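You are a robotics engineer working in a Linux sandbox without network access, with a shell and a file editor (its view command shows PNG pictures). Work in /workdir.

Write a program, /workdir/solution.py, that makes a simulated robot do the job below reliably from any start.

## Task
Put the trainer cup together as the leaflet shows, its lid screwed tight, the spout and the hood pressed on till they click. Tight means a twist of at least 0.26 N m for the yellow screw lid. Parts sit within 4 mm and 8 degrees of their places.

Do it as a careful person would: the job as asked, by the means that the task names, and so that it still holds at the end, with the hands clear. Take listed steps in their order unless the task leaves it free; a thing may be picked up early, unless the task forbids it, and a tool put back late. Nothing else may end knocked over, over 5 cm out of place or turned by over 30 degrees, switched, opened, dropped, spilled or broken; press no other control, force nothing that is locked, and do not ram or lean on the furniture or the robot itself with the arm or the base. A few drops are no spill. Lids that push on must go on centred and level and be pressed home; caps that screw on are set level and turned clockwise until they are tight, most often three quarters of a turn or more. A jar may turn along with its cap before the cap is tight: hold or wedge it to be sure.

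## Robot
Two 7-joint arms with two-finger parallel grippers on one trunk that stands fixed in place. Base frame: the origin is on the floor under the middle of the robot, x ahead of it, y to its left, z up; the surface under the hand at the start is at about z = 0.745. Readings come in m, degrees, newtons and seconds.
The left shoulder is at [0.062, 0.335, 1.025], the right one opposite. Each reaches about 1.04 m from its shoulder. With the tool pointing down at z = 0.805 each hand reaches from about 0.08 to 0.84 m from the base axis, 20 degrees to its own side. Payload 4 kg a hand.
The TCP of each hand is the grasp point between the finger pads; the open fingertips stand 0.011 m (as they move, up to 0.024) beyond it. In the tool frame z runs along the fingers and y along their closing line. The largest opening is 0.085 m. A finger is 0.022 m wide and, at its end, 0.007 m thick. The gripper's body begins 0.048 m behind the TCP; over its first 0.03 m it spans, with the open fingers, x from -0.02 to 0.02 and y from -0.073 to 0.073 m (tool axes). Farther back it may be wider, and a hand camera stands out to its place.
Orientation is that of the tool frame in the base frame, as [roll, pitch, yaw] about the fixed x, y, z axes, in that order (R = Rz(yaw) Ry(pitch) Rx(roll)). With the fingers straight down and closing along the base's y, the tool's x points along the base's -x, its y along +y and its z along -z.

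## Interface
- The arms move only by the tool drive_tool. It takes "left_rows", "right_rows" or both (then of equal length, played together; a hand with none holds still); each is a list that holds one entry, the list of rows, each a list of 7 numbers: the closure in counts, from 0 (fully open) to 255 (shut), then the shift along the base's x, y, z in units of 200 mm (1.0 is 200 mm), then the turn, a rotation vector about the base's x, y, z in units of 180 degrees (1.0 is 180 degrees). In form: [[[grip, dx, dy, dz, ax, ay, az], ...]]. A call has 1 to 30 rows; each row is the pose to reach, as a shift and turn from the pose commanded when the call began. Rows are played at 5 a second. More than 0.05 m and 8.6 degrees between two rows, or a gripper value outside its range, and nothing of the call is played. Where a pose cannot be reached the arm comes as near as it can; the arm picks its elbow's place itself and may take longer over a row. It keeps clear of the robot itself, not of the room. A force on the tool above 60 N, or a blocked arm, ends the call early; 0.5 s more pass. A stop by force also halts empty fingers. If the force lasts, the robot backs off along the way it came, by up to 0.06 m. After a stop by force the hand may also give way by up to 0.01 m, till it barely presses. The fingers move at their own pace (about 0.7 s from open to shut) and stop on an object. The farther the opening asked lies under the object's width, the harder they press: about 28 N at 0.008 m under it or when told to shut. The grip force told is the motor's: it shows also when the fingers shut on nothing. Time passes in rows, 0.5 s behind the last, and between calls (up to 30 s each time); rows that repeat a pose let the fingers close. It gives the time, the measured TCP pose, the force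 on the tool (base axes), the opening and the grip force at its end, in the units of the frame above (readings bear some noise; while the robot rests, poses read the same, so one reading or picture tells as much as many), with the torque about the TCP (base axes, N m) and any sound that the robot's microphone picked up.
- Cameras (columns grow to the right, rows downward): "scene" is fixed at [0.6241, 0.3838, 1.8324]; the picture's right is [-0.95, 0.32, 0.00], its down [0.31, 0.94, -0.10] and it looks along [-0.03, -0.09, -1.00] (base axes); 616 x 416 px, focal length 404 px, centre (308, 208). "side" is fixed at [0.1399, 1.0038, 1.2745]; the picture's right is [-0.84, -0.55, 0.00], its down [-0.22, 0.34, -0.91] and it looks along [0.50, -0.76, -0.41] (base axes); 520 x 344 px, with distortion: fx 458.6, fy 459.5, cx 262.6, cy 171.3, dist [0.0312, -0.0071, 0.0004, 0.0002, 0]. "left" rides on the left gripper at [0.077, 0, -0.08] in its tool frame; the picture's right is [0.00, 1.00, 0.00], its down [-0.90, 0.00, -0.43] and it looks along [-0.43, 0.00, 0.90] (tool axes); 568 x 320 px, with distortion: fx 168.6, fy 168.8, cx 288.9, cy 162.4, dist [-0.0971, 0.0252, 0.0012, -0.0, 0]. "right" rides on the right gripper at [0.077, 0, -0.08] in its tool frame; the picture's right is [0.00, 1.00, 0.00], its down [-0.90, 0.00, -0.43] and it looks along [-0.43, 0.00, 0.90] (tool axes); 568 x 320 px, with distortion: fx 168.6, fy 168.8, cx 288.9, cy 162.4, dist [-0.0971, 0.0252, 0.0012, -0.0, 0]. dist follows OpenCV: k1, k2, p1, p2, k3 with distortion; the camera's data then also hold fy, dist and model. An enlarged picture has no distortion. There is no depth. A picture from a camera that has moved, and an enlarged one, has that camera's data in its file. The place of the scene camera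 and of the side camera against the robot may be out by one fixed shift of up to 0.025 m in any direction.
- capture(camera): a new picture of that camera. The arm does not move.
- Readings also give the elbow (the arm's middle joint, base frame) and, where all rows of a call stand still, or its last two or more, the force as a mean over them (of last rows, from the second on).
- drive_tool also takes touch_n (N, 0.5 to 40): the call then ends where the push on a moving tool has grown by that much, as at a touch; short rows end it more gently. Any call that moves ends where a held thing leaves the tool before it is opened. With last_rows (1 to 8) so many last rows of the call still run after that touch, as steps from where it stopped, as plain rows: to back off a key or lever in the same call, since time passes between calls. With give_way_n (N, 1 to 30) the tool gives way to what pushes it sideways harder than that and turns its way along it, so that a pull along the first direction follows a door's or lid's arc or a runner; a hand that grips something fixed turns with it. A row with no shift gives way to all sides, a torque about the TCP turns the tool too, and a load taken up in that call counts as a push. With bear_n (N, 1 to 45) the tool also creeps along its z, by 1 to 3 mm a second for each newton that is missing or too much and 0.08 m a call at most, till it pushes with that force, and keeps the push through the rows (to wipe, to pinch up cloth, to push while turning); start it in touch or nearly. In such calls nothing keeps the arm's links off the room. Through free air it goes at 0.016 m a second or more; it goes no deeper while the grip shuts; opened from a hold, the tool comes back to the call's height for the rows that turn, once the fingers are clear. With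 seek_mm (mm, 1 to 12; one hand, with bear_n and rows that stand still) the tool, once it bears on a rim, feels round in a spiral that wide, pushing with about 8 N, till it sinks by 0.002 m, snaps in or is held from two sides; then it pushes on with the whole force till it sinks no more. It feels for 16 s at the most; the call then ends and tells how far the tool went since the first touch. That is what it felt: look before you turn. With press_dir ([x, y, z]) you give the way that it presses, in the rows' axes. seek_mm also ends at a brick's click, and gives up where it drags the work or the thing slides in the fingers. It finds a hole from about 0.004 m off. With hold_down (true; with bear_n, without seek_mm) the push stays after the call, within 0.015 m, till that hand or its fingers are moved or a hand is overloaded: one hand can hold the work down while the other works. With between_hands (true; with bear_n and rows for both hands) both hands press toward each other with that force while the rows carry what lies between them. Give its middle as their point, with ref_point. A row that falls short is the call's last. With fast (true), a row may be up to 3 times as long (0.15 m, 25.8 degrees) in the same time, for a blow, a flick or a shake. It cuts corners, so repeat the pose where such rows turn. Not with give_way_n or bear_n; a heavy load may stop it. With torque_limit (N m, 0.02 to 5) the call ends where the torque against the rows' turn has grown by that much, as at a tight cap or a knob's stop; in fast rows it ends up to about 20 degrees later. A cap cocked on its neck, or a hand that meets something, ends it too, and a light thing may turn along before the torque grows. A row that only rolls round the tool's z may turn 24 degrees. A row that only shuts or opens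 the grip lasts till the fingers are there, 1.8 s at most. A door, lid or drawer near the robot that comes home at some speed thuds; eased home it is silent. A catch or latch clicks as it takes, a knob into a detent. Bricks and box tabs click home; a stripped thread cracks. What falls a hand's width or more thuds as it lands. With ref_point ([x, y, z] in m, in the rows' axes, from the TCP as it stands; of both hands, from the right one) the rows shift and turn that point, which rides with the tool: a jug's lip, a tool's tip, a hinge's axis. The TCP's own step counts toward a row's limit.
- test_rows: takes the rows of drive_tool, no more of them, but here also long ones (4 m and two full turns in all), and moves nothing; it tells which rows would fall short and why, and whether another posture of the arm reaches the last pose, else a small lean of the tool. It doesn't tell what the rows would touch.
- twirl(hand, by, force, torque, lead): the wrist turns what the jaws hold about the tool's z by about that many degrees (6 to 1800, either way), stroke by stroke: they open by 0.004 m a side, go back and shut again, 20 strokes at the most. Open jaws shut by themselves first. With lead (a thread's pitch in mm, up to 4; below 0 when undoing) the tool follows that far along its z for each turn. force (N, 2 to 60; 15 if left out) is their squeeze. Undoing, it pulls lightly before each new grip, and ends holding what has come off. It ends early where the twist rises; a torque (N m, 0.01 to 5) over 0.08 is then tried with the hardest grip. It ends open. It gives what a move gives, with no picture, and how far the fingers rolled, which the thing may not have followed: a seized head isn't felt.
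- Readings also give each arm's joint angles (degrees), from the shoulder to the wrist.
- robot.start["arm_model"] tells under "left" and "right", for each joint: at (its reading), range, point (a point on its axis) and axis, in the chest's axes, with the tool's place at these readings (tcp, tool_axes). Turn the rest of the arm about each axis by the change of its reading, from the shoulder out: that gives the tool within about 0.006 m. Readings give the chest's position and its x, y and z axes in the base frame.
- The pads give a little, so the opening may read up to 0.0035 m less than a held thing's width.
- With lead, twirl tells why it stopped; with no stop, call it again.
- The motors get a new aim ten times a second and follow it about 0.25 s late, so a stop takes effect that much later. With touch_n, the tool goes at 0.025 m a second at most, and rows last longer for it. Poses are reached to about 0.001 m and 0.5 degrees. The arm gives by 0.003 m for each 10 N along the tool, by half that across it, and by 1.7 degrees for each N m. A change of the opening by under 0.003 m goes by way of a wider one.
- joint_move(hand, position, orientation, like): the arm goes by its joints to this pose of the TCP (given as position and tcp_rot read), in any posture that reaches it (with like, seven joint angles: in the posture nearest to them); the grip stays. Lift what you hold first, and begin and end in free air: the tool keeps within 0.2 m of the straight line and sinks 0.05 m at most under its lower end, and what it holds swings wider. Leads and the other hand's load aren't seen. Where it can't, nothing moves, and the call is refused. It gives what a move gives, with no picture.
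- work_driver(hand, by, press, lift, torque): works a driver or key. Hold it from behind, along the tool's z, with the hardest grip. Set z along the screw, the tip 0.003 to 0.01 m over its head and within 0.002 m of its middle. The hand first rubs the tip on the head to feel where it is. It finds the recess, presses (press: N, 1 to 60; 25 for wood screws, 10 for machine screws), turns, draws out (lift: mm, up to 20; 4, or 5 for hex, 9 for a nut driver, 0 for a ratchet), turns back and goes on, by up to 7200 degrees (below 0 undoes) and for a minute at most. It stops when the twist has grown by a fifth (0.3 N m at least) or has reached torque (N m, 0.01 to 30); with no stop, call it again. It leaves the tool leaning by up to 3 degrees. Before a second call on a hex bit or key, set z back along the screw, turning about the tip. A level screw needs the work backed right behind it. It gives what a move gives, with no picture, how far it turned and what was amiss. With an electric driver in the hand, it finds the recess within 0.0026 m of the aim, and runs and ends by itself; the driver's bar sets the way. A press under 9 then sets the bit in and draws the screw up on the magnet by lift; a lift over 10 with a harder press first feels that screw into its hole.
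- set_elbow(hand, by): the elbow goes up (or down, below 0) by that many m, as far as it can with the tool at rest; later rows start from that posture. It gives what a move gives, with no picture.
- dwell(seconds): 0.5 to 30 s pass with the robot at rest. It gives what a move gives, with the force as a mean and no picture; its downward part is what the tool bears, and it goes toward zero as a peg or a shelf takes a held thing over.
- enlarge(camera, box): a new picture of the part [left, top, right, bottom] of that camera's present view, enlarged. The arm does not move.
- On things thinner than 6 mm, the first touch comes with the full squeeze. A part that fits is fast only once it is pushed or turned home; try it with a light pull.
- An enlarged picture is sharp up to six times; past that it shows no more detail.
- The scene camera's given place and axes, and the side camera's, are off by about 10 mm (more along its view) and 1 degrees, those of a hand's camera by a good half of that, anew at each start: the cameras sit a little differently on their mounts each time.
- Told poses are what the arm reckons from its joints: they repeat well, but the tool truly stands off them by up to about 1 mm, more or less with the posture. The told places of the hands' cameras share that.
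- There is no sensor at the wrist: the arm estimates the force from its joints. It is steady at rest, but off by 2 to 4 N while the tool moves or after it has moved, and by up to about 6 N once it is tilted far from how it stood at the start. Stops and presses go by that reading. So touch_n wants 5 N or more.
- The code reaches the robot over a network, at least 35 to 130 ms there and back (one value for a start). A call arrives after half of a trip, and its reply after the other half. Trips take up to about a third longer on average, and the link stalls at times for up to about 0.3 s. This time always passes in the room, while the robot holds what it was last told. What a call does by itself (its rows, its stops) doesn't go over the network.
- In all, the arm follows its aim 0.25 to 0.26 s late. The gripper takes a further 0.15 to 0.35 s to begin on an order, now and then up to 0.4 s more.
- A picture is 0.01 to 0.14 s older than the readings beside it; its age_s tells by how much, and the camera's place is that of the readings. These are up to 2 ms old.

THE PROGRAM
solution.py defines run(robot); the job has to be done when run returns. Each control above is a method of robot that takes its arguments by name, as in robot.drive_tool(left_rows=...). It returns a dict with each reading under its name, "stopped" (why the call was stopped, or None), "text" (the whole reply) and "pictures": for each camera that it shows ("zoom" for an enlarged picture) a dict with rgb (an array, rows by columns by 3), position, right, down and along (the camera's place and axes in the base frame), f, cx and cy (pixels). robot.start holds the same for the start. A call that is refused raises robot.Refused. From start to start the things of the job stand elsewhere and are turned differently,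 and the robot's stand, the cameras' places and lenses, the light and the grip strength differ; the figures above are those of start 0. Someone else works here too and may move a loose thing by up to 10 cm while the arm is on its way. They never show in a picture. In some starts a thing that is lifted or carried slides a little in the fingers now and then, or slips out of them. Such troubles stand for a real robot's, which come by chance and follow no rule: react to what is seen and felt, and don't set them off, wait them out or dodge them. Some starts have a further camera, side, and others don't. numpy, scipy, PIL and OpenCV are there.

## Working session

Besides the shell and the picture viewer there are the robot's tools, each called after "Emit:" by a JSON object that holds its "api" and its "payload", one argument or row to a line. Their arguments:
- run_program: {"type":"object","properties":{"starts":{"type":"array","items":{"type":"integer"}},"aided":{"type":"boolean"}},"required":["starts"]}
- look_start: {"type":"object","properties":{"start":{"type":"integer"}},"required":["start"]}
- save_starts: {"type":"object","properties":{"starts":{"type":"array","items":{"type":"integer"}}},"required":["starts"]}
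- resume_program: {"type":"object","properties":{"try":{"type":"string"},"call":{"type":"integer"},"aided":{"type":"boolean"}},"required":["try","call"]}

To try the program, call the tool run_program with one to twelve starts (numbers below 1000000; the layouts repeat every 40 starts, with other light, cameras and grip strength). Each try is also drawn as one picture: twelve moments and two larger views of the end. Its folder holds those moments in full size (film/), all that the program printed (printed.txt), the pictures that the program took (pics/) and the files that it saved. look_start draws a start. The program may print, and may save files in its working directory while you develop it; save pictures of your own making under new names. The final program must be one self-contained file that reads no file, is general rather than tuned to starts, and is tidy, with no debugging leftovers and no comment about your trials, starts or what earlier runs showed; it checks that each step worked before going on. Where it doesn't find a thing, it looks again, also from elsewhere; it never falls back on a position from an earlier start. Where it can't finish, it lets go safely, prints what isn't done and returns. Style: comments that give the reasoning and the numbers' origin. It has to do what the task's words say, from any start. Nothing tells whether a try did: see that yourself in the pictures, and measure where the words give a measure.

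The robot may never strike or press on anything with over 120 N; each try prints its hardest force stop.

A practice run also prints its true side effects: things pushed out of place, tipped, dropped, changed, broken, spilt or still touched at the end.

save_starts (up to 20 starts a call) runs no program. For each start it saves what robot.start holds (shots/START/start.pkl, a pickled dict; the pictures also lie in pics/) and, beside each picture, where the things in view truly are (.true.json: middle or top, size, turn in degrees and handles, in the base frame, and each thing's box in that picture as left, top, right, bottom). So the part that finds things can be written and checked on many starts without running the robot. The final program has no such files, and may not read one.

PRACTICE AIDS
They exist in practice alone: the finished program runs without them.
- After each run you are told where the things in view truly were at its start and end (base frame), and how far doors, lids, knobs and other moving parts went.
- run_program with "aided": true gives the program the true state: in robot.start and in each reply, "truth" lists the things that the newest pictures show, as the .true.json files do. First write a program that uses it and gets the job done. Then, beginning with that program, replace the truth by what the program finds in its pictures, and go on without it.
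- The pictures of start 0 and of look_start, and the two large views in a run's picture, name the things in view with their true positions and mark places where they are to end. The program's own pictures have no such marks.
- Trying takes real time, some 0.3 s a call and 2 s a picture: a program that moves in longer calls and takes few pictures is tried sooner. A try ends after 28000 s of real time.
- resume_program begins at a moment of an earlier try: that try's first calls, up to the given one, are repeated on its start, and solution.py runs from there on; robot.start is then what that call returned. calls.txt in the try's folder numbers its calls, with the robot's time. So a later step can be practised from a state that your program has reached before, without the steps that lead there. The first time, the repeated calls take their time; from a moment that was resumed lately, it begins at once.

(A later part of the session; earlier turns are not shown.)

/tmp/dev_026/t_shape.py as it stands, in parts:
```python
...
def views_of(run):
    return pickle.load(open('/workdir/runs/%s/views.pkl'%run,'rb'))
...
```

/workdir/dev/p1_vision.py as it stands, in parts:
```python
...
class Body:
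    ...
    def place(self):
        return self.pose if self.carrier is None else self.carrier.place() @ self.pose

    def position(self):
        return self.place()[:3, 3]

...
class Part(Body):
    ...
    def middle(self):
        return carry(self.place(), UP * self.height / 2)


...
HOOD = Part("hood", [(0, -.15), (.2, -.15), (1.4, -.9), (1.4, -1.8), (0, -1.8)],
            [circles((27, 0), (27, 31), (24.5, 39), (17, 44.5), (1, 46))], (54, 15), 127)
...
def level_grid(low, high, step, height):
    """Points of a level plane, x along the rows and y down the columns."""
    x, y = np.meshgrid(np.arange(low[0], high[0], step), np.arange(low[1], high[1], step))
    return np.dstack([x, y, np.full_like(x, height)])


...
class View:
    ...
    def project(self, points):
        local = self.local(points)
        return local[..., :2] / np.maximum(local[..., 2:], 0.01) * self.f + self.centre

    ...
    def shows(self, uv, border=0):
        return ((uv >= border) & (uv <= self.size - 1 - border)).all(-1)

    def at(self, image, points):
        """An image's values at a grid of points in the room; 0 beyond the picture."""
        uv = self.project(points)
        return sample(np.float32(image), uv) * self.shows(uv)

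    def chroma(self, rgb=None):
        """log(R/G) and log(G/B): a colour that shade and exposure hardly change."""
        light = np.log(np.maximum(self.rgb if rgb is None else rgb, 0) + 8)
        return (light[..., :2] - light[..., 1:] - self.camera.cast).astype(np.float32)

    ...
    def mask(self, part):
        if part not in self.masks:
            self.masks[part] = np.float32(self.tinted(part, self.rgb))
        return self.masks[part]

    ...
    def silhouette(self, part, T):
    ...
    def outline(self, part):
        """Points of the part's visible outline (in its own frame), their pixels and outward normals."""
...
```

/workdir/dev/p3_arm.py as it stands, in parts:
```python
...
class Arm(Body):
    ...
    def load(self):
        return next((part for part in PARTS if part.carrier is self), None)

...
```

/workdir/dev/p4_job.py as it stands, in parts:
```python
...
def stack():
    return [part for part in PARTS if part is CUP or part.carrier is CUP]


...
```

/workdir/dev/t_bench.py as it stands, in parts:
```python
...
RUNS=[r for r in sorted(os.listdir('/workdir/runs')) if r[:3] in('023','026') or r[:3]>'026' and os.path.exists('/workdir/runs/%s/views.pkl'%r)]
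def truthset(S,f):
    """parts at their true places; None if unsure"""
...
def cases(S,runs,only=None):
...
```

View /workdir/runs/031_start112/fits/049.jpg

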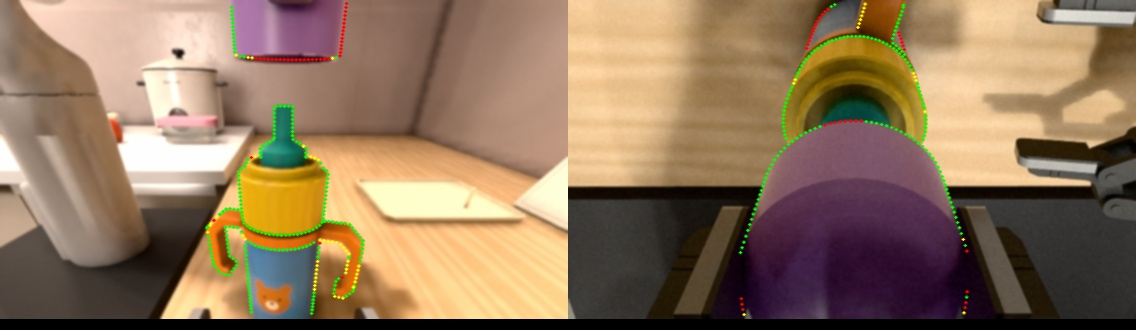

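```bash
cd /workdir && sed -n 1,60p dev/t_shape.py; cat dev/t_bench.py | head -70
```

```text
import sys; sys.path.insert(0,'/workdir/dev')
from t_find import *
import cv2
def views_of(run):
    return pickle.load(open('/workdir/runs/%s/views.pkl'%run,'rb'))
def mk(S,f,cams):
    z=f['zoom']; key='r' if z['position'][2]<.96 and z['along'][1]>.6 else 'l'
    if key not in cams: cams[key]=S.Camera()
    c=cams[key]; c.pose=f['mount']; c.cast=f['cast']
    return S.View(z,c,f['fingers'])
def rect(S,v,c,half,z0,z1,scale=6):
    """picture rectified to the plane y=c[1]"""
    x,z=np.meshgrid(np.arange(-half,half,1/scale)*1e-3,np.arange(z1,z0,-1/scale)*1e-3)
    P=np.dstack([x+c[0],np.full_like(x,c[1]),z+c[2]])
    im=np.clip(S.sample(v.rgb,v.project(P)),0,255).astype('u1')
    for h in range(int(np.ceil(z0/2))*2,int(z1),2):
        r=int((z1-h)*scale); cv2.line(im,(0,r),(18 if h%10==0 else 8,r),(255,0,0),1)
        if h%10==0: cv2.putText(im,str(h),(20,r+4),0,.4,(255,0,0))
    return im
if __name__=='__main__':
    S=load('p1_vision.py','p2_find.py'); F=views_of('019_start41'); cams={}; ims=[]
    for f in F:
        if f['n'] in (100,103,108,111,127):
            v=mk(S,f,cams); t=f['truth']['white inner straw']; c=np.array(t['centre'])-(0,0,.0645)
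            ims.append(rect(S,v,c,20,-20,70,7))
    cv2.imwrite('/tmp/a.png',np.hstack(ims)[...,::-1])
"""offline: two-camera fits and close-ups from perturbed truth"""
import sys,os; sys.path.insert(0,'/workdir/dev')
from t_edge import *
RUNS=[r for r in sorted(os.listdir('/workdir/runs')) if r[:3] in('023','026') or r[:3]>'026' and os.path.exists('/workdir/runs/%s/views.pkl'%r)]
def truthset(S,f):
    """parts at their true places; None if unsure"""
    ok={}
    for p in S.PARTS:
        t=f['truth'].get(N[p.name]); p.carrier=None; p.known=t is not None
        if t is None: continue
        T=f['parts'][p.name].copy()
        if t['tilt']<=1: T=S.pose((0,0,0),S.turn((0,0,t['yaw'])))
        ok[p]=t['n']>=f['n']-1 and abs(S.lean(T)-t['tilt'])<2
        p.pose=T; p.pose=S.moved(T,np.array(t['centre'])-p.middle())
    return ok
def cases(S,runs,only=None):
    for run in runs:
        F=views_of(run); cams={}
        for a,b in pairs(F):
            ok=truthset(S,b); c=S.CUP.position()
            if not ok.get(S.CUP) or abs(c[2]-S.TABLE)>.002: continue
            on=[p for p in S.PARTS if p.known and S.distance(p.position(),c)<.02]
            part=max(on,key=S.PARTS.index)
            if part is S.CUP or not ok[part]: continue
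            va,vb=mk(S,a,cams),mk(S,b,cams); true={p:p.place() for p in on}
            for p in on:
                if p not in(S.CUP,part): p.put(p.place(),S.CUP)
            held=part.position()[2]>S.TABLE+part.seat+.009
            if only and held!=(only=='H'): continue
            yield run,b['n'],part,held,va,vb,on,true,cams
def pairbench(change=None,big=False,runs=RUNS,show=(),reaches=(8,4,2,1)):
    S=load('p1_vision.py','p2_find.py'); rng=np.random.default_rng(0); E={}; bad=[]; ims=[]
    if change: change(S)
    for run,n,part,held,va,vb,on,true,cams in cases(S,runs,'H' if big else None):
        hand=S.Body(); hand.pose=S.pose((0,0,0),S.tool_axes(S.heading(vb.told[:3,0])+90))
        part.put(part.place(),hand); k=4 if big and held else 1
        S.CUP.pose=S.moved(S.CUP.pose,np.r_[rng.normal(0,.001,2),0])
        part.pose=S.moved(part.pose,rng.normal(0,.001,3)*(k,.3,k),rng.normal(0,1,3)*(.3,k*1.5*held,0),S.carry(part.pose,part.pivot))
        stack=[p for p in on if p is not part and p is not S.STRAW]
        lim=S.spread((4,.4,4),(1.5 if part in (S.SEAL,S.RING) else .6,6,6*(part is S.RING))) if held else S.spread((2,1.2,3),(*[.5 if part is S.STRAW else 2.5]*2,6*(part is S.RING)))
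        t0=time.time(); sh=S.refit([(v,p) for p in [part]+stack for v in (va,vb)],{part:lim,S.CUP:S.spread((3,3,0)),**{k:S.spread(.4,.15) for k in cams.values()}},part); t0=time.time()-t0
        e=((part.position()-true[part][:3,3])-(S.CUP.position()-true[S.CUP][:3,3]))*1000
        tilt=np.degrees(np.arccos(np.clip(part.place()[:3,2]@true[part][:3,2],-1,1)))
        cnt=[len(v.outline(part)[0]) for v in (va,vb)]
        E.setdefault((S.PARTS.index(part),part.name,held),[]).append(np.r_[e,tilt,sh[:3],cnt,t0])
        if np.hypot(*e[:2])>2.5 or abs(e[2])>3.5 or tilt>3.5: bad.append((run[-8:],n,part.name,e.round(1).tolist(),round(tilt,1),np.round(sh[:3],2).tolist()))
        if (run[-2:],n) in show: ims.append(np.hstack([overlay(S,v,[part]+stack) for v in(va,vb)]))
    for k,e in sorted(E.items()):
        e=np.array(e)
        print('%-12s %s n%-3d rms'%(k[1],'HS'[not k[2]],len(e)),np.sqrt((e[:,:4]**2).mean(0)),'shares',e[:,4:7].mean(0),'min',e[:,4:7].min(0),'pts',e[:,7:9].min(0).astype(int),'t %.1f'%e[:,9].mean())
    print(len(bad),'bad'); [print('  ',*b) for b in bad[:12]]
    if ims: cv2.imwrite('/tmp/a.png',np.vstack(ims)[...,::-1])
if __name__=='__main__': pairbench(big=sys.argv[1]=='big')
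```

```bash
cd /workdir && cat > /tmp/h.py <<'EOF'
import sys; sys.path.insert(0,'/workdir/dev')
from t_bench import *
S=load('p1_vision.py','p2_find.py')
np.set_printoptions(precision=2,suppress=True,linewidth=200)
F=views_of('031_start112'); cams={}
f=[f for f in F if f['n']==264][0]; v=mk(S,f,cams); print(f['cast'])
ch=v.chroma()
for x in (228,233,238,250,290,330,340,344,348,352,360): print(x,v.rgb[35,x].round(),ch[35,x],v.mask(S.HOOD)[35,x])
for y in (45,50,54,58,62,66,70): print('y',y,v.rgb[y,290].round(),ch[y,290],v.mask(S.HOOD)[y,290])
# hood colour over all runs, side view & top view
R=[]
for run,n,part,held,va,vb,on,true,cams in cases(S,RUNS):
    if part is S.HOOD and held:
        out=[]
        for w in (va,vb):
            sil=cv2.erode(np.uint8(w.silhouette(S.HOOD,S.HOOD.place())),np.ones((9,9)))>0
            sil&=w.rgb.max(-1)>60
            out+=[*np.median(w.chroma()[sil],0),w.mask(S.HOOD)[sil].mean()]
        R.append((run,n,np.array(out),cams['r'].cast,cams['l'].cast))
last=None
for r in R:
    if r[0]!=last: print(*r)
    last=r[0]
EOF
python3 /tmp/h.py
```

```text
[ 0.01 -0.11]
228 [215. 184. 168.] [0.14 0.2 ] 0.0
233 [203. 157. 180.] [ 0.24 -0.03] 0.0
238 [181. 128. 173.] [ 0.32 -0.18] 0.0
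250 [173. 120. 167.] [ 0.34 -0.2 ] 0.0
290 [142.  91. 129.] [ 0.41 -0.21] 0.0
330 [133.  81. 107.] [ 0.46 -0.15] 0.0
340 [161. 116. 116.] [0.31 0.1 ] 0.0
344 [154. 121. 105.] [0.23 0.24] 0.0
348 [152. 119. 103.] [0.22 0.24] 0.0
352 [151. 118. 102.] [0.23 0.24] 0.0
360 [148. 115.  98.] [0.23 0.25] 0.0
y 45 [145.  93. 130.] [ 0.41 -0.21] 0.0
y 50 [147.  95. 131.] [ 0.41 -0.2 ] 0.0
y 54 [121.  74.  93.] [ 0.45 -0.11] 0.0
y 58 [62. 18. 36.] [ 1.01 -0.44] 0.0
y 62 [88. 51. 54.] [0.48 0.05] 0.0
y 66 [167. 135. 118.] [0.2  0.23] 0.0
y 70 [167. 135. 118.] [0.2  0.23] 0.0
023_start84 223 [ 0.31 -0.44  0.96  0.42 -0.28  0.51] [-0.01  0.03] [0.01 0.08]
026_start82 249 [ 0.27 -0.38  0.96  0.4  -0.24  0.49] [-0.02 -0.01] [-0.   -0.02]
026_start83 276 [ 0.34 -0.35  0.91  0.43 -0.39  0.65] [-0.   -0.02] [ 0.04 -0.  ]
026_start85 245 [ 0.36 -0.5   0.98  0.49 -0.34  0.63] [0.05 0.02] [0.06 0.04]
026_start87 271 [ 0.32 -0.36  0.85  0.4  -0.39  0.69] [ 0.01 -0.  ] [0.03 0.01]
026_start88 273 [ 0.33 -0.48  0.99  0.47 -0.53  0.99] [-0.01 -0.  ] [0.03 0.04]
026_start89 307 [ 0.3  -0.38  0.92  0.42 -0.44  0.78] [-0.03 -0.02] [ 0.   -0.01]
026_start90 269 [ 0.33 -0.35  0.94  0.44 -0.39  0.63] [0. 0.] [0.01 0.01]
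027_start100 238 [ 0.27 -0.39  0.92  0.46 -0.39  0.56] [ 0.02 -0.  ] [0.06 0.02]
027_start101 251 [ 0.24 -0.33  0.79  0.48 -0.42  0.71] [ 0.06 -0.04] [0.07 0.03]
027_start102 259 [ 0.38 -0.39  0.95  0.44 -0.27  0.45] [ 0.04 -0.03] [0.04 0.03]
027_start91 282 [ 0.27 -0.36  0.9   0.44 -0.37  0.58] [ 0. -0.] [0.03 0.02]
027_start92 245 [ 0.4  -0.31  0.8   0.42 -0.3   0.67] [ 0.02 -0.11] [0.01 0.02]
027_start94 301 [ 0.29 -0.43  0.98  0.44 -0.45  0.6 ] [ 0.01 -0.04] [-0.01 -0.06]
027_start95 270 [ 0.27 -0.43  0.98  0.43 -0.28  0.52] [0.   0.01] [0.01 0.01]
027_start96 291 [ 0.28 -0.44  1.    0.47 -0.29  0.49] [-0.05 -0.04] [0.07 0.02]
027_start97 296 [ 0.29 -0.3   0.86  0.51 -0.38  0.54] [ 0.03 -0.07] [0.09 0.05]
027_start98 265 [ 0.34 -0.36  0.97  0.43 -0.4   0.61] [ 0.01 -0.05] [ 0.   -0.05]
027_start99 244 [ 0.38 -0.41  0.94  0.49 -0.48  0.69] [ 0.01 -0.02] [ 0.02 -0.01]
031_start103 258 [ 0.28 -0.21  0.42  0.39 -0.31  0.54] [ 0.01 -0.1 ] [0.03 0.04]
031_start104 343 [ 0.23 -0.34  0.87  0.45 -0.41  0.71] [ 0.01 -0.06] [ 0.01 -0.06]
031_start105 318 [ 0.34 -0.41  0.94  0.42 -0.44  0.7 ] [0.   0.01] [0.05 0.03]
031_start106 335 [ 0.33 -0.38  0.96  0.43 -0.4   0.6 ] [ 0.01 -0.04] [-0.03 -0.06]
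031_start107 268 [ 0.29 -0.44  0.99  0.5  -0.44  0.59] [-0.03  0.02] [0.02 0.04]
031_start109 285 [ 0.4  -0.43  0.97  0.38 -0.2   0.33] [ 0.01 -0.01] [-0.    0.01]
031_start110 304 [ 0.32 -0.41  0.99  0.44 -0.32  0.65] [ 0.05 -0.03] [ 0.05 -0.  ]
031_start112 265 [ 0.41 -0.19  0.02  0.46 -0.42  0.67] [ 0.01 -0.11] [0.01 0.04]
031_start113 291 [ 0.39 -0.47  1.    0.51 -0.64  0.93] [ 0.02 -0.  ] [-0.01  0.03]
031_start93 275 [ 0.31 -0.41  0.99  0.4  -0.26  0.53] [-0.08 -0.01] [0.03 0.01]
```

```bash
cd /workdir && cat > /tmp/h.py <<'EOF'
import sys; sys.path.insert(0,'/workdir/dev')
from t_bench import *
S=load('p1_vision.py','p2_find.py')
np.set_printoptions(precision=2,suppress=True,linewidth=200)
im=np.full((700,700,3),255,np.uint8)
def P(c): return (int(100+c[0]*300),int(200-c[1]*300))
for p,col in ((S.HOOD,(200,0,200)),(S.SEAL,(0,0,255))):
    cs,_=cv2.findContours(p.colour,cv2.RETR_EXTERNAL,cv2.CHAIN_APPROX_SIMPLE)
    cv2.polylines(im,[np.array([P(c/100-4) for c in cs[0][:,0]])],True,col)
cv2.line(im,P((-1,0)),P((3,0)),(0,0,0)); cv2.line(im,P((0,-3)),P((0,3)),(0,0,0))
rng=np.random.default_rng(0)
for run in RUNS:
    if run[:3]=='030': continue
    F=views_of(run); cams={}
    # right camera's first view
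    rs=[f for f in F if f['zoom']['position'][2]<.96 and f['zoom']['along'][1]>.6]
    if not rs: continue
    f=rs[0]; v=mk(S,f,cams); cams['r'].cast=np.zeros(2); c=f['parts']['cup'][:3,3]
    g=S.level_grid(c[:2]-.12,c[:2]+.12,.004,S.TABLE); ch=v.chroma()
    col=np.stack([v.at(ch[...,k],g) for k in (0,1)],-1).reshape(-1,2)
    new=np.median(col[(col>.08).all(1)],0)-S.WOOD
    print(run,'old',rs[1]['cast'],'new',new,'left',F[-1]['cast'])
    for f in F:
        if f['n']<14 and f['n']%3==0 or f in F[20::6] if False else F.index(f) if False else False: pass
    for i,f in enumerate(F):
        if i<8 or i%3: continue
        ok=truthset(S,f); v=mk(S,f,cams)
        if v.camera is cams['r']: v.camera.cast=new
        for p,colr in ((S.HOOD,(200,0,200)),(S.SEAL,(0,0,255))):
            if ok.get(p) and (p.position()[2]<.76 or p is S.HOOD) and v.shows(v.project(p.middle()),5) and len(v.outline(p)[0])>30:
                sil=cv2.erode(np.uint8(v.silhouette(p,p.place())),np.ones((5,5)))>0
                sil&=v.rgb.max(-1)>60
                x=v.chroma()[sil]
                if len(x)>50:
                    for c in x[rng.integers(len(x),size=25)]: cv2.circle(im,P(c),1,(255,120,0) if v.camera is cams['r'] and p is S.HOOD else colr,-1)
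cv2.imwrite('/tmp/a.png',im)
EOF
python3 /tmp/h.py
```

```text
023_start84 old [-0.01  0.03] new [-0.    0.05] left [0.01 0.08]
023_start86 old [-0.03 -0.08] new [-0.03 -0.08] left [-0.01 -0.07]
026_start81 old [0.   0.02] new [0.01 0.05] left [0.02 0.04]
026_start82 old [-0.02 -0.01] new [-0.01 -0.  ] left [-0.   -0.02]
026_start83 old [-0.   -0.02] new [ 0.   -0.02] left [ 0.04 -0.  ]
026_start85 old [0.05 0.02] new [0.07 0.07] left [0.06 0.04]
026_start87 old [ 0.01 -0.  ] new [ 0.   -0.01] left [0.03 0.01]
026_start88 old [-0.01 -0.  ] new [0.   0.06] left [0.03 0.04]
026_start89 old [-0.03 -0.02] new [-0.04 -0.02] left [ 0.   -0.01]
026_start90 old [0. 0.] new [0.01 0.03] left [0.01 0.01]
027_start100 old [ 0.02 -0.  ] new [0.03 0.02] left [0.06 0.02]
027_start101 old [ 0.06 -0.04] new [0.07 0.02] left [0.07 0.03]
027_start102 old [ 0.04 -0.03] new [0.05 0.05] left [0.04 0.03]
027_start91 old [ 0. -0.] new [0.01 0.01] left [0.03 0.02]
027_start92 old [ 0.02 -0.11] new [0.07 0.06] left [0.01 0.02]
027_start93 old [-0.08 -0.01] new [-0.08 -0.01] left [0.03 0.01]
027_start94 old [ 0.01 -0.04] new [ 0.01 -0.04] left [-0.01 -0.06]
027_start95 old [0.   0.01] new [0.01 0.03] left [0.01 0.01]
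027_start96 old [-0.05 -0.04] new [-0.05 -0.04] left [0.07 0.02]
027_start97 old [ 0.03 -0.07] new [0.07 0.06] left [0.09 0.05]
027_start98 old [ 0.01 -0.05] new [ 0.01 -0.05] left [ 0.   -0.05]
027_start99 old [ 0.01 -0.02] new [ 0.01 -0.02] left [ 0.02 -0.01]
031_start103 old [ 0.01 -0.1 ] new [0.06 0.05] left [0.03 0.04]
031_start104 old [ 0.01 -0.06] new [ 0.02 -0.05] left [ 0.01 -0.06]
031_start105 old [0.   0.01] new [-0.    0.01] left [0.05 0.03]
031_start106 old [ 0.01 -0.04] new [ 0.01 -0.05] left [-0.03 -0.06]
031_start107 old [-0.03  0.02] new [-0.03  0.03] left [0.02 0.04]
031_start108 old [ 0.02 -0.02] new [ 0.03 -0.01] left [-0.   -0.03]
031_start109 old [ 0.01 -0.01] new [0.03 0.06] left [-0.    0.01]
031_start110 old [ 0.05 -0.03] new [0.05 0.02] left [ 0.05 -0.  ]
031_start112 old [ 0.01 -0.11] new [0.09 0.1 ] left [0.01 0.04]
031_start113 old [ 0.02 -0.  ] new [0.03 0.06] left [-0.01  0.03]
031_start93 old [-0.08 -0.01] new [-0.08 -0.01] left [0.03 0.01]
```

View /tmp/a.png

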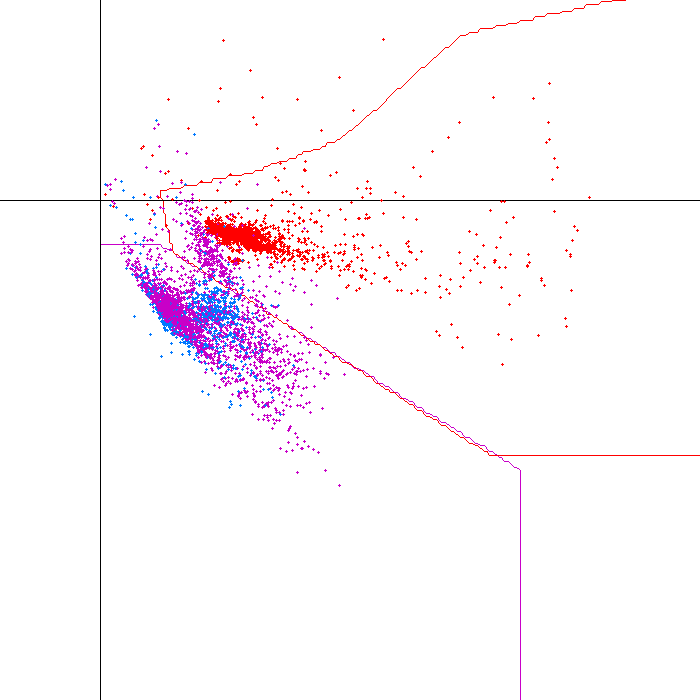

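```bash
cd /workdir && grep -v "cam \[" runs/031_start109/trace.txt | cut -c1-200 | grep -A32 -m1 "left the tool"; cat runs/031_start111/calls.txt | sed -n 18,26p | cut -c1-400; cat > solution.py <<'EOF'
import numpy as np
def run(robot):
    print(robot.start['text'][-700:])
    for i in range(8):
        r=robot.capture(camera='scene')
        print(r['clock'] if 'clock' in r else '',[ (t['centre'],t['tilt'],t['yaw']) for t in r.get('truth') or [] if 'trainer cup' in t['name'] and 'leaf' not in t['name']])
        robot.dwell(seconds=.5)
EOF
```

```text
 125.9 #73     . drive l 22  [322.8 266.2 925.2] o37.5 g0 F [ 0.8  0.6 -0.7] q [ 34   4  22 128  -2  47 -15]  stopped in row 18 (left hand): the held thing left the tool; the commanded pose is now the
 125.9 #73    !  offer Trouble('the left hand was stopped in row 18 (left hand): the held thing left the tool; the commanded pose is now the measured one')
 125.9 #73   !  join Trouble('the left hand was stopped in row 18 (left hand): the held thing left the tool; the commanded pose is now the measured one')
 125.9 #73   > recover
 125.9 #73    > withdraw
 127.1 #74     . drive l 3  [322.5 266.7 944.4] o37.5 g0 F [ 0.6  0.8 -0.7] q [ 35   2  22 126  -1  52 -16]   
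 128.3 #75     . drive l 3  [ 322.3  266.7 1040.2] o37.5 g0 F [ 0.5 -0.3 -1.4] q [ 35  -6  20 113   2  72 -20]   
 131.1 #76     . joint l 0  [ 480.   400.5 1039.6] o37.5 g0 F [-0.3  1.3 -1.3] q [-9 17  1 88  0 76  0]   
 131.1 #76    > park_right
 134.0 #77     . drive r 11  [ 399.5  -50.3 1000.4] o68.3 g0 F [-0.7  0.1  0.5] q [-18  40 -19 126 100 -70 -17] el [ 31. -42. 135.]  
 141.7 #78     . joint r 0  [ 320.3 -350.  1000.1] o68.3 g0 F [ 0.7  0.1 -1.1] q [-12  -3  -7 118   0  64  35] el [  4. -33. 144.]  
 141.7 #78    > find_cup
 144.3 #79     . drive l 10  [ 362.5  239.6 1045.4] o37.5 g0 F [ 1.3  0.6 -0.7] q [  7  -3 -11 110   2  65 -19]   
 144.3 #82     FIT 18 ri0.06 ri0.06
 144.3 #82           cup [314.3 220.6 745. ] lean 0.0 err[24.3  9.6  0. ] tilt 0.0/0 yaw -8.9/0.0 
 144.3 #82     FIT 19 ri0.13 ri0.13
 144.3 #82           cup [324.7 220.4 745. ] lean 0.0 err[34.7  9.4  0. ] tilt 0.0/0 yaw -10.9/0.0 
 144.3 #82     FIT 20 ri0.12 ri0.12
 144.3 #82           cup [324.8 220.3 745. ] lean 0.0 err[34.8  9.3  0. ] tilt 0.0/0 yaw -11.2/0.0 
 144.3 #82     FIT 21 ri0.09 ri0.09
 144.3 #82           cup [327.8 210.  745. ] lean 0.0 err[37.8 -1.   0. ] tilt 0.0/0 yaw 44.2/0.0 
 144.3 #82     FIT 22 ri0.10 ri0.10
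 144.3 #82           cup [323.6 216.4 745. ] lean 0.0 err[33.6  5.4  0. ] tilt 0.0/0 yaw -15.0/0.0 
 144.3 #82     FIT 23 ri0.06 ri0.06
 144.3 #82           cup [311.7 224.1 745. ] lean 0.0 err[21.7 13.1  0. ] tilt 0.0/0 yaw 79.6/0.0 
 144.3 #82     FIT 24 ri0.07 ri0.07
 144.3 #82           cup [313.  222.6 745. ] lean 0.0 err[23.  11.6  0. ] tilt 0.0/0 yaw -34.1/0.0 
 144.3 #82     FIT 25 ri0.10 ri0.10
 144.3 #82           cup [312.8 222.6 745. ] lean 0.0 err[22.8 11.6  0. ] tilt 0.0/0 yaw 53.3/0.0 
 144.3 #82     FIT 26 ri0.06 ri0.06
 144.3 #82           cup [312.5 222.5 745. ] lean 0.0 err[22.5 11.5  0. ] tilt 0.0/0 yaw -45.7/0.0 
 144.3 #82     FIT 27 ri0.09 ri0.09
 144.3 #82           cup [312.8 222.6 745. ] lean 0.0 err[22.8 11.6  0. ] tilt 0.0/0 yaw 54.0/0.0 
18 39.0 s drive_tool
19 41.1 s drive_tool
20 41.2 s enlarge
21 42.8 s drive_tool
22 43.8 s drive_tool
23 45.9 s drive_tool
24 47.0 s drive_tool
25 48.2 s drive_tool
26 50.3 s joint_move
```

Emit:
{"api": "resume_program", "payload": {
  "try": "031_start111",
  "call": 23,
  "aided": true
}}

```text
start 111: the program ran to its end; ended at 55 s after 16 calls; force stops 0; side effects: trainer on the floor; picture: runs/032_start111/film.png
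truly, at the start (base frame, m): blue trainer cup middle [0.599, 0.177, 0.799], turned 170.0 degrees; orange handle ring middle [0.522, 0.474, 0.775], turned 24.0 degrees; green fruit basket middle [0.685, 0.587, 0.777], turned -179.0 degrees; white inner straw middle [0.692, 0.384, 0.813], turned 83.0 degrees; pink seal ring middle [0.558, -0.125, 0.751], turned -69.0 degrees; yellow screw lid middle [0.631, 0.054, 0.771], turned 174.0 degrees; teal spout middle [0.801, -0.066, 0.763], turned 61.0 degrees; purple hood middle [0.692, -0.036, 0.772], turned 45.0 degrees; cream tray middle [0.652, 0.434, 0.764], turned -97.0 degrees
truly, at the end (base frame, m): blue trainer cup middle [0.338, 0.029, 0.029], turned -68.0 degrees; orange handle ring middle [0.522, 0.474, 0.775], turned 24.0 degrees; green fruit basket middle [0.685, 0.587, 0.777], turned -179.0 degrees; white inner straw middle [0.692, 0.384, 0.813], turned 83.0 degrees; pink seal ring middle [0.558, -0.125, 0.751], turned -69.0 degrees; yellow screw lid middle [0.631, 0.054, 0.771], turned 174.0 degrees; teal spout middle [0.801, -0.066, 0.763], turned 61.0 degrees; purple hood middle [0.692, -0.036, 0.772], turned 45.0 degrees; white tray middle [0.661, 0.015, 0.751], turned -90.0 degrees; cream tray middle [0.652, 0.434, 0.764], turned -97.0 degrees
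ft_gripper_force: 0.1
left_joint angles: [17.7, 20.2, -1.7, 114.2, 0.3, 45.3, -18.4]
left_elbow: [0.2, 0.2911, 1.4199]
right_position: [0.3201, -0.3501, 1.0]
right_tcp_rot: [179.9, -0.2, 29.9]
right_ft_force: [1.3, 0.2, 0.4]
right_torque: [-0.03, 0.25, 0.03]
right_opening: 0.0853
right_gripper_force: 0.0
right_joint angles: [-0.5, -3.4, 4.0, 118.9, 0.2, 64.3, 34.3]
right_elbow: [0.0349, -0.3351, 1.4451]
left joints allow a turn about the tool's z of: [270.0, -230.0]
chest position: [0.0002, -0.0002, 1.0248]
chest axes: [[1.0, 0.0001, -0.0002], [-0.0001, 1.0, 0.0001], [0.0002, -0.0001, 1.0]]
stopped in row 8 (left hand): the held thing left the tool; the commanded pose is now the measured one
 [([0.422, 0.079, 0.774], 90, 21.0)]
 [([0.194, 0.027, 0.531], 42, 110.0)]
 [([0.326, 0.064, 0.031], 93, -66.0)]
 [([0.337, 0.032, 0.029], 90, -68.0)]
 [([0.338, 0.029, 0.029], 90, -68.0)]
 [([0.338, 0.029, 0.029], 90, -68.0)]
 [([0.338, 0.029, 0.029], 90, -68.0)]
 [([0.338, 0.029, 0.029], 90, -68.0)]
```

```bash
cd /workdir && grep -v "cam \[" runs/031_start109/trace.txt | cut -c1-200 | awk '/left the tool/{p=1} p' | grep -v "FIT.*ri0\.[01]\|  cup \[" | sed -n 12,50p; python3 - <<'EOF'
import cv2,glob
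ims=[cv2.imread('/workdir/runs/031_start109/fits/%03d.jpg'%i) for i in (18,30)]
cv2.imwrite('/tmp/a.png',cv2.hconcat(ims))
EOF
```

```text
 141.7 #78    > find_cup
 144.3 #79     . drive l 10  [ 362.5  239.6 1045.4] o37.5 g0 F [ 1.3  0.6 -0.7] q [  7  -3 -11 110   2  65 -19]   
 149.2 #83     . drive l 13  [ 335.4  271.7 1045.8] o37.5 g0 F [-0.7  1.7 -1.6] q [  4  -4 -15 111   7  71 -81]   
 149.2 #86     FIT 30 ri0.90 ri0.90
 149.2 #86    < find_cup True
 149.2 #86   > join fruit basket
 149.2 #86    > pick fruit basket
 149.2 #86     > plan_grip fruit basket
 149.2 #86     < plan_grip [322. 266. 821.] b65 t0
 152.6 #87     . drive l 8  [322.  265.1 911.6] o61.6 g0 F [-0.2  1.2  1.2] q [  2   7 -12 128   2  45 -81]   
 152.6 #88     locate cup False [289.  210.6 745. ] lean 0 err[-1.  -0.4  0. ] tilt 0.0/0 yaw 0.8/0.0
 152.6 #88     locate fruit basket True [379.3 373.2 746.7] lean 0 err[-0.7 -0.8  1.2] tilt 0.0/0
 152.6 #88     locate spout True [486.2 200.7 745. ] lean 0 err[ 0.2 -1.3  0. ] tilt 0.0/0
 152.6 #88     locate hood False [499.4 430.9 743.5] lean 0 err[ 0.3 -0.1 -1.5] tilt 0.1/0
 152.6 #88     > plan_grip fruit basket
 152.6 #88     < plan_grip [379. 373. 823.] b7 t0
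 155.8 #89     . drive l 12  [379.6 374.2 911.8] o61.6 g0 F [ 0.5 -0.4 -0.4] q [-19  13 -13 120   4  47  -3]   
 155.8 #90     locate cup False [289.  210.6 745. ] lean 0 err[-1.  -0.4  0. ] tilt 0.0/0 yaw 0.8/0.0
 155.8 #90     locate fruit basket True [379.2 373.  745. ] lean 0 err[-0.8 -1.  -0.5] tilt 0.1/0
 155.8 #90     locate spout True [485.8 198.6 745. ] lean 0 err[-0.2 -3.4  0. ] tilt 0.0/0
 155.8 #90     locate hood True [499.5 431.  745. ] lean 0 err[0.5 0.  0. ] tilt 0.0/0
 155.8 #91     FIT 31 ba0.93
 155.8 #91           fruit basket [380.  373.2 745.8] lean 0.3 err[-0.2 -0.8  0.3] tilt 0.3/0 
 155.8 #91     > plan_grip fruit basket
 155.8 #91     < plan_grip [380. 373. 822.] b7 t0
 157.4 #92     . drive l 3  [380.8 372.8 838.8] o61.6 g0 F [-1.6  0.1 -3. ] q [-16  23 -10 126   8  32  -8]   
 159.2 #93     . drive l 6 {'touch_n': 6} [381.3 373.4 822.4] o61.6 g0 F [ 0.5  0.  -2. ] q [-15  25  -9 127   9  29  -8]   
 159.2 #93     > close_on fruit basket
 159.2 #94      FIT 32 ba1.00
 159.2 #94            fruit basket [379.7 373.1 745.8] lean 0.4 err[-0.5 -1.   0.3] tilt 0.4/0 
 160.8 #95      . drive l 2  [381.4 373.4 822.5] o47.3 g30 F [-0.1  0.  -1.7] q [-15  25  -9 127   9  29  -8]   
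 161.8 #96      . drive l 2  [380.1 372.6 842.3] o47.3 g29 F [-0.7 -1.7 -3.3] q [-16  22 -10 126   8  33  -7]   
 161.8 #96     < close_on True
 161.8 #96    > offer fruit basket [0. 0. 0.]
 164.8 #97     . drive l 12  [292.6 210.8 949.7] o46.7 g28 F [ 0.7  0.1 -2.3] q [  3   3 -24 124   1  55 -28]   
 172.4 #98     . joint r 0  [400.1 -50.2 999.6] o68.3 g0 F [0.1 0.2 0.6] q [-17  40 -17 126  99 -71 -17] el [ 31. -41. 135.]  
 175.9 #99     . drive r 14  [288.5 106.1 826.7] o68.3 g0 F [ 0.8 -0.5  0.7] q [ 11  75 -22 134  59 -71  35] el [ 46. -26. 114.]  
 175.9 #101    FIT 33 ba0.91 ba0.91 cu0.94 0.2s
 175.9 #101          fruit basket [290.5 210.8 878.9] lean 0.3 err[-0.4 -0.3  0.4] tilt 0.3/1 held [-0.8  0.  13.1] [-0.6  0.1]
```

View /tmp/a.png

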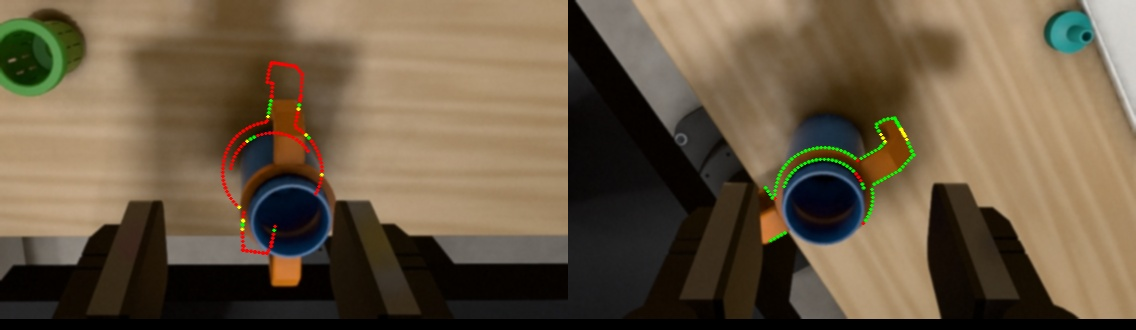

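```bash
cd /workdir && cat > solution.py <<'EOF'
import numpy as np
def cup(robot):
    r=robot.enlarge(camera='scene',box=[200,100,400,300])
    r=robot.capture(camera='scene')
    return [ (t['centre'],t['tilt'],t['yaw']) for t in r.get('truth') or [] if 'trainer cup' in t['name'] and 'leaf' not in t['name']]
def run(robot):
    print(robot.start['clock'],robot.start['left_position'])
    n=6
    rows=[[141,-.217*(k+1)/n/.2,.035*(k+1)/n/.2,.012/.2,0,0,0] for k in range(n)]
    r=robot.drive_tool(left_rows=[rows+rows[-1:]*3]); print(r['clock'],r['left_position'],r['left_opening'],r['stopped'])
    for i in range(3):
        print(cup(robot)); robot.dwell(seconds=.5)
EOF
```

```text
(no output)
```

Emit:
{"api": "resume_program", "payload": {
  "try": "031_start111",
  "call": 22,
  "aided": true
}}

```text
start 111: the program ran to its end; ended at 49 s after 10 calls; force stops 0; side effects: none; picture: runs/033_start111/film.png
truly, at the start (base frame, m): blue trainer cup middle [0.599, 0.177, 0.799], turned 170.0 degrees; orange handle ring middle [0.522, 0.474, 0.775], turned 24.0 degrees; green fruit basket middle [0.685, 0.587, 0.777], turned -179.0 degrees; white inner straw middle [0.692, 0.384, 0.813], turned 83.0 degrees; pink seal ring middle [0.558, -0.125, 0.751], turned -69.0 degrees; yellow screw lid middle [0.631, 0.054, 0.771], turned 174.0 degrees; teal spout middle [0.801, -0.066, 0.763], turned 61.0 degrees; purple hood middle [0.692, -0.036, 0.772], turned 45.0 degrees; cream tray middle [0.652, 0.434, 0.764], turned -97.0 degrees
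truly, at the end (base frame, m): blue trainer cup middle [0.527, 0.187, 0.799], turned 171.0 degrees; orange handle ring middle [0.522, 0.474, 0.775], turned 24.0 degrees; green fruit basket middle [0.685, 0.587, 0.777], turned -179.0 degrees; white inner straw middle [0.692, 0.384, 0.813], turned 83.0 degrees; pink seal ring middle [0.558, -0.125, 0.751], turned -69.0 degrees; yellow screw lid middle [0.631, 0.054, 0.771], turned 174.0 degrees; teal spout middle [0.801, -0.066, 0.763], turned 61.0 degrees; purple hood middle [0.692, -0.036, 0.772], turned 45.0 degrees; white tray middle [0.661, 0.015, 0.751], turned -90.0 degrees; cream tray middle [0.652, 0.434, 0.764], turned -97.0 degrees
43.8 [0.6015, 0.1752, 0.8828]
45.7 [0.4004, 0.2073, 0.8935] 0.0384 stopped in row 7 (left hand): the held thing left the tool; the commanded pose is now the measured one
[([0.527, 0.187, 0.799], 0, 171.0)]
[([0.527, 0.187, 0.799], 0, 171.0)]
[([0.527, 0.187, 0.799], 0, 171.0)]
```

```bash
cd /workdir
python3 - <<'EOF'
import pickle,numpy as np
np.set_printoptions(precision=3,suppress=True)
s=pickle.load(open('/workdir/shots/1/start.pkl','rb'))
m=s['arm_model']['left']
for k in m: print(k,np.array(m[k]).tolist())
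P=np.array(m['point']); print(np.linalg.norm(P[3]-P[1]),np.linalg.norm(P[5]-P[3]),np.linalg.norm(np.array(m['tcp'])-P[5]))
EOF
cat dev/t_find.py | head -30; sed -n 1,40p dev/t_edge.py
```

```text
at [-55.85, 35.25, -96.49, 87.44, 35.27, 95.7, 142.09]
range [[-175.0, 175.0], [-126.0, 126.0], [-175.0, 175.0], [2.0, 145.0], [-175.0, 175.0], [-117.0, 117.0], [-175.0, 175.0]]
point [[0.06, 0.33, -0.1284], [0.0556, 0.333, 0.0], [0.1184, 0.4371, 0.1718], [0.1831, 0.5337, 0.3473], [0.343, 0.4022, 0.3721], [0.426, 0.3373, 0.3829], [0.4264, 0.3371, 0.2154]]
axis [[0.0, 0.0, -1.0], [-0.8276, 0.5613, 0.0], [0.324, 0.4776, 0.8166], [0.5489, 0.6081, -0.5734], [0.7843, -0.6121, 0.1016], [0.6151, 0.7884, 0.0013], [0.0026, -0.0005, -1.0]]
slides [False, False, False, False, False, False, False]
tcp [0.4267, 0.337, 0.0734]
tool_axes [[-1.0, 0.0009, -0.0026], [0.0009, 1.0, -0.0005], [0.0026, -0.0005, -1.0]]
0.420896697539907 0.31438945593006135 0.3095009369937351
import sys,glob,pickle,time; sys.path.insert(0,'/workdir/dev')
import numpy as np
from tools import sheet
import types
def load(*files):
    S=types.ModuleType('S'); exec(''.join(open('/workdir/dev/'+f).read() for f in files),S.__dict__); return S
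N={'cup':'blue trainer cup','handle ring':'orange handle ring','fruit basket':'green fruit basket','straw':'white inner straw','seal ring':'pink seal ring','screw lid':'yellow screw lid','spout':'teal spout','hood':'purple hood'}
np.set_printoptions(precision=2,suppress=True,linewidth=200)
if __name__=='__main__':
  for f in sorted(glob.glob('/workdir/runs/008_start*/log.pkl')):
    S=load('p1_vision.py','p2_find.py'); L=pickle.load(open(f,'rb')); t0=time.time()
    cam=S.Camera(); views=[S.View(e['zoom'],cam,[]) for e in L if e['tag'].startswith('survey')]; cam.balance(views)
    tr=L[0]['truth']
    ok=[p for p in S.PARTS if p is not S.STRAW and S.locate(p,views)]
    for p in ok: p.pose[2,3]=S.TABLE+.002
    sights=[s for p in ok for s in S.in_sight(views,p)]
    sh=S.fit(sights,{cam:S.spread(5,.5),**{p:S.table_spread(p) for p in ok}})
    t1=time.time(); S.locate(S.STRAW,views)
    out=[]
    for p in S.PARTS:
        t=tr.get(N[p.name])
        if t is None: out.append('?'); continue
        out.append('%s'%((p.middle()-t['centre'])*1000).round().astype(int) if p.known else 'MISSING '+p.name)
    print(f[-15:-8],'%.1f %.1f'%(t1-t0,time.time()-t1),cam.pose[:3,3]*1000,S.turn_vector(cam.pose[:3,:3]),' '.join(out).replace('  ',' '),'minshare %.2f'%min(sh))
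"""errors of the two-camera fit against the truth, over recorded runs"""
import sys; sys.path.insert(0,'/workdir/dev')
from t_straw import *
def setup(S,f,base=None):
    for p in S.PARTS:
        T=f['parts'][p.name].copy(); t=f['truth'].get(N[p.name]); p.carrier=None; p.known=t is not None
        if t is not None:
            p.pose=T; p.pose=S.moved(T,np.array(t['centre'])-p.middle())
def pairs(F): return [(a,b) for a,b in zip(F,F[1:]) if isright(a) and not isright(b) and b['n']==a['n']+1]
def isright(f): z=f['zoom']; return z['position'][2]<.96 and z['along'][1]>.6
def evaluate(runs,change=None,show=None):
    rng=np.random.default_rng(0); E={}; ims=[]
    for run in runs:
        S=load('p1_vision.py','p2_find.py')
        if change: change(S)
        F=views_of(run); cams={}
        for a,b in pairs(F):
            va,vb=mk(S,a,cams),mk(S,b,cams); setup(S,b); c=S.CUP.position()
            on=[p for p in S.PARTS if p.known and S.distance(p.position(),c)<.02]
            part=max(on,key=S.PARTS.index); true={p:p.middle() for p in on}
            for p in on:
                if p not in(S.CUP,part): p.put(p.place(),S.CUP)
            S.CUP.pose=S.moved(S.CUP.pose,np.r_[rng.normal(0,.001,2),0]); part.pose=S.moved(part.pose,rng.normal(0,.001,3))
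            stack=[p for p in on if p is not part and p is not S.STRAW]
            sh=S.fit([(v,p) for p in [part]+stack for v in (va,vb)],{part:S.spread((3,3,3),(2,2,3 if part is S.RING else 0)),S.CUP:S.spread((3,3,0)),**{k:S.spread(.4,.15) for k in cams.values()}})
            E.setdefault(part.name,[]).append(np.r_[(part.middle()-true[part])*1000,(S.CUP.middle()-true[S.CUP])[:2]*1000,sh[:4]])
            if show and (run,b['n']) in show: ims.append(np.hstack([overlay(S,v,[part]+stack) for v in(va,vb)]))
    for k,e in E.items():
        e=np.array(e); rel=e[:,:2]-e[:,3:5]
        print('%-13s n%-3d mean'%(k,len(e)),e[:,:5].mean(0),'sd',e[:,:5].std(0),'relmax',abs(rel).max(0),'shares',e[:,5:].mean(0),e[:,5:7].max(1).min().round(2))
    if ims: cv2.imwrite('/tmp/a.png',np.vstack(ims)[...,::-1])
if __name__=='__main__':
    runs=['019_start41','020_start41','020_start42','020_start43']
    for sheen in (0,3,6,10):
        print('sheen',sheen); evaluate(runs,lambda S:setattr(S,'SHEEN',sheen*1e-3),[('020_start42',43),('020_start41',88),('020_start43',99)] if sheen==6 else None)
```

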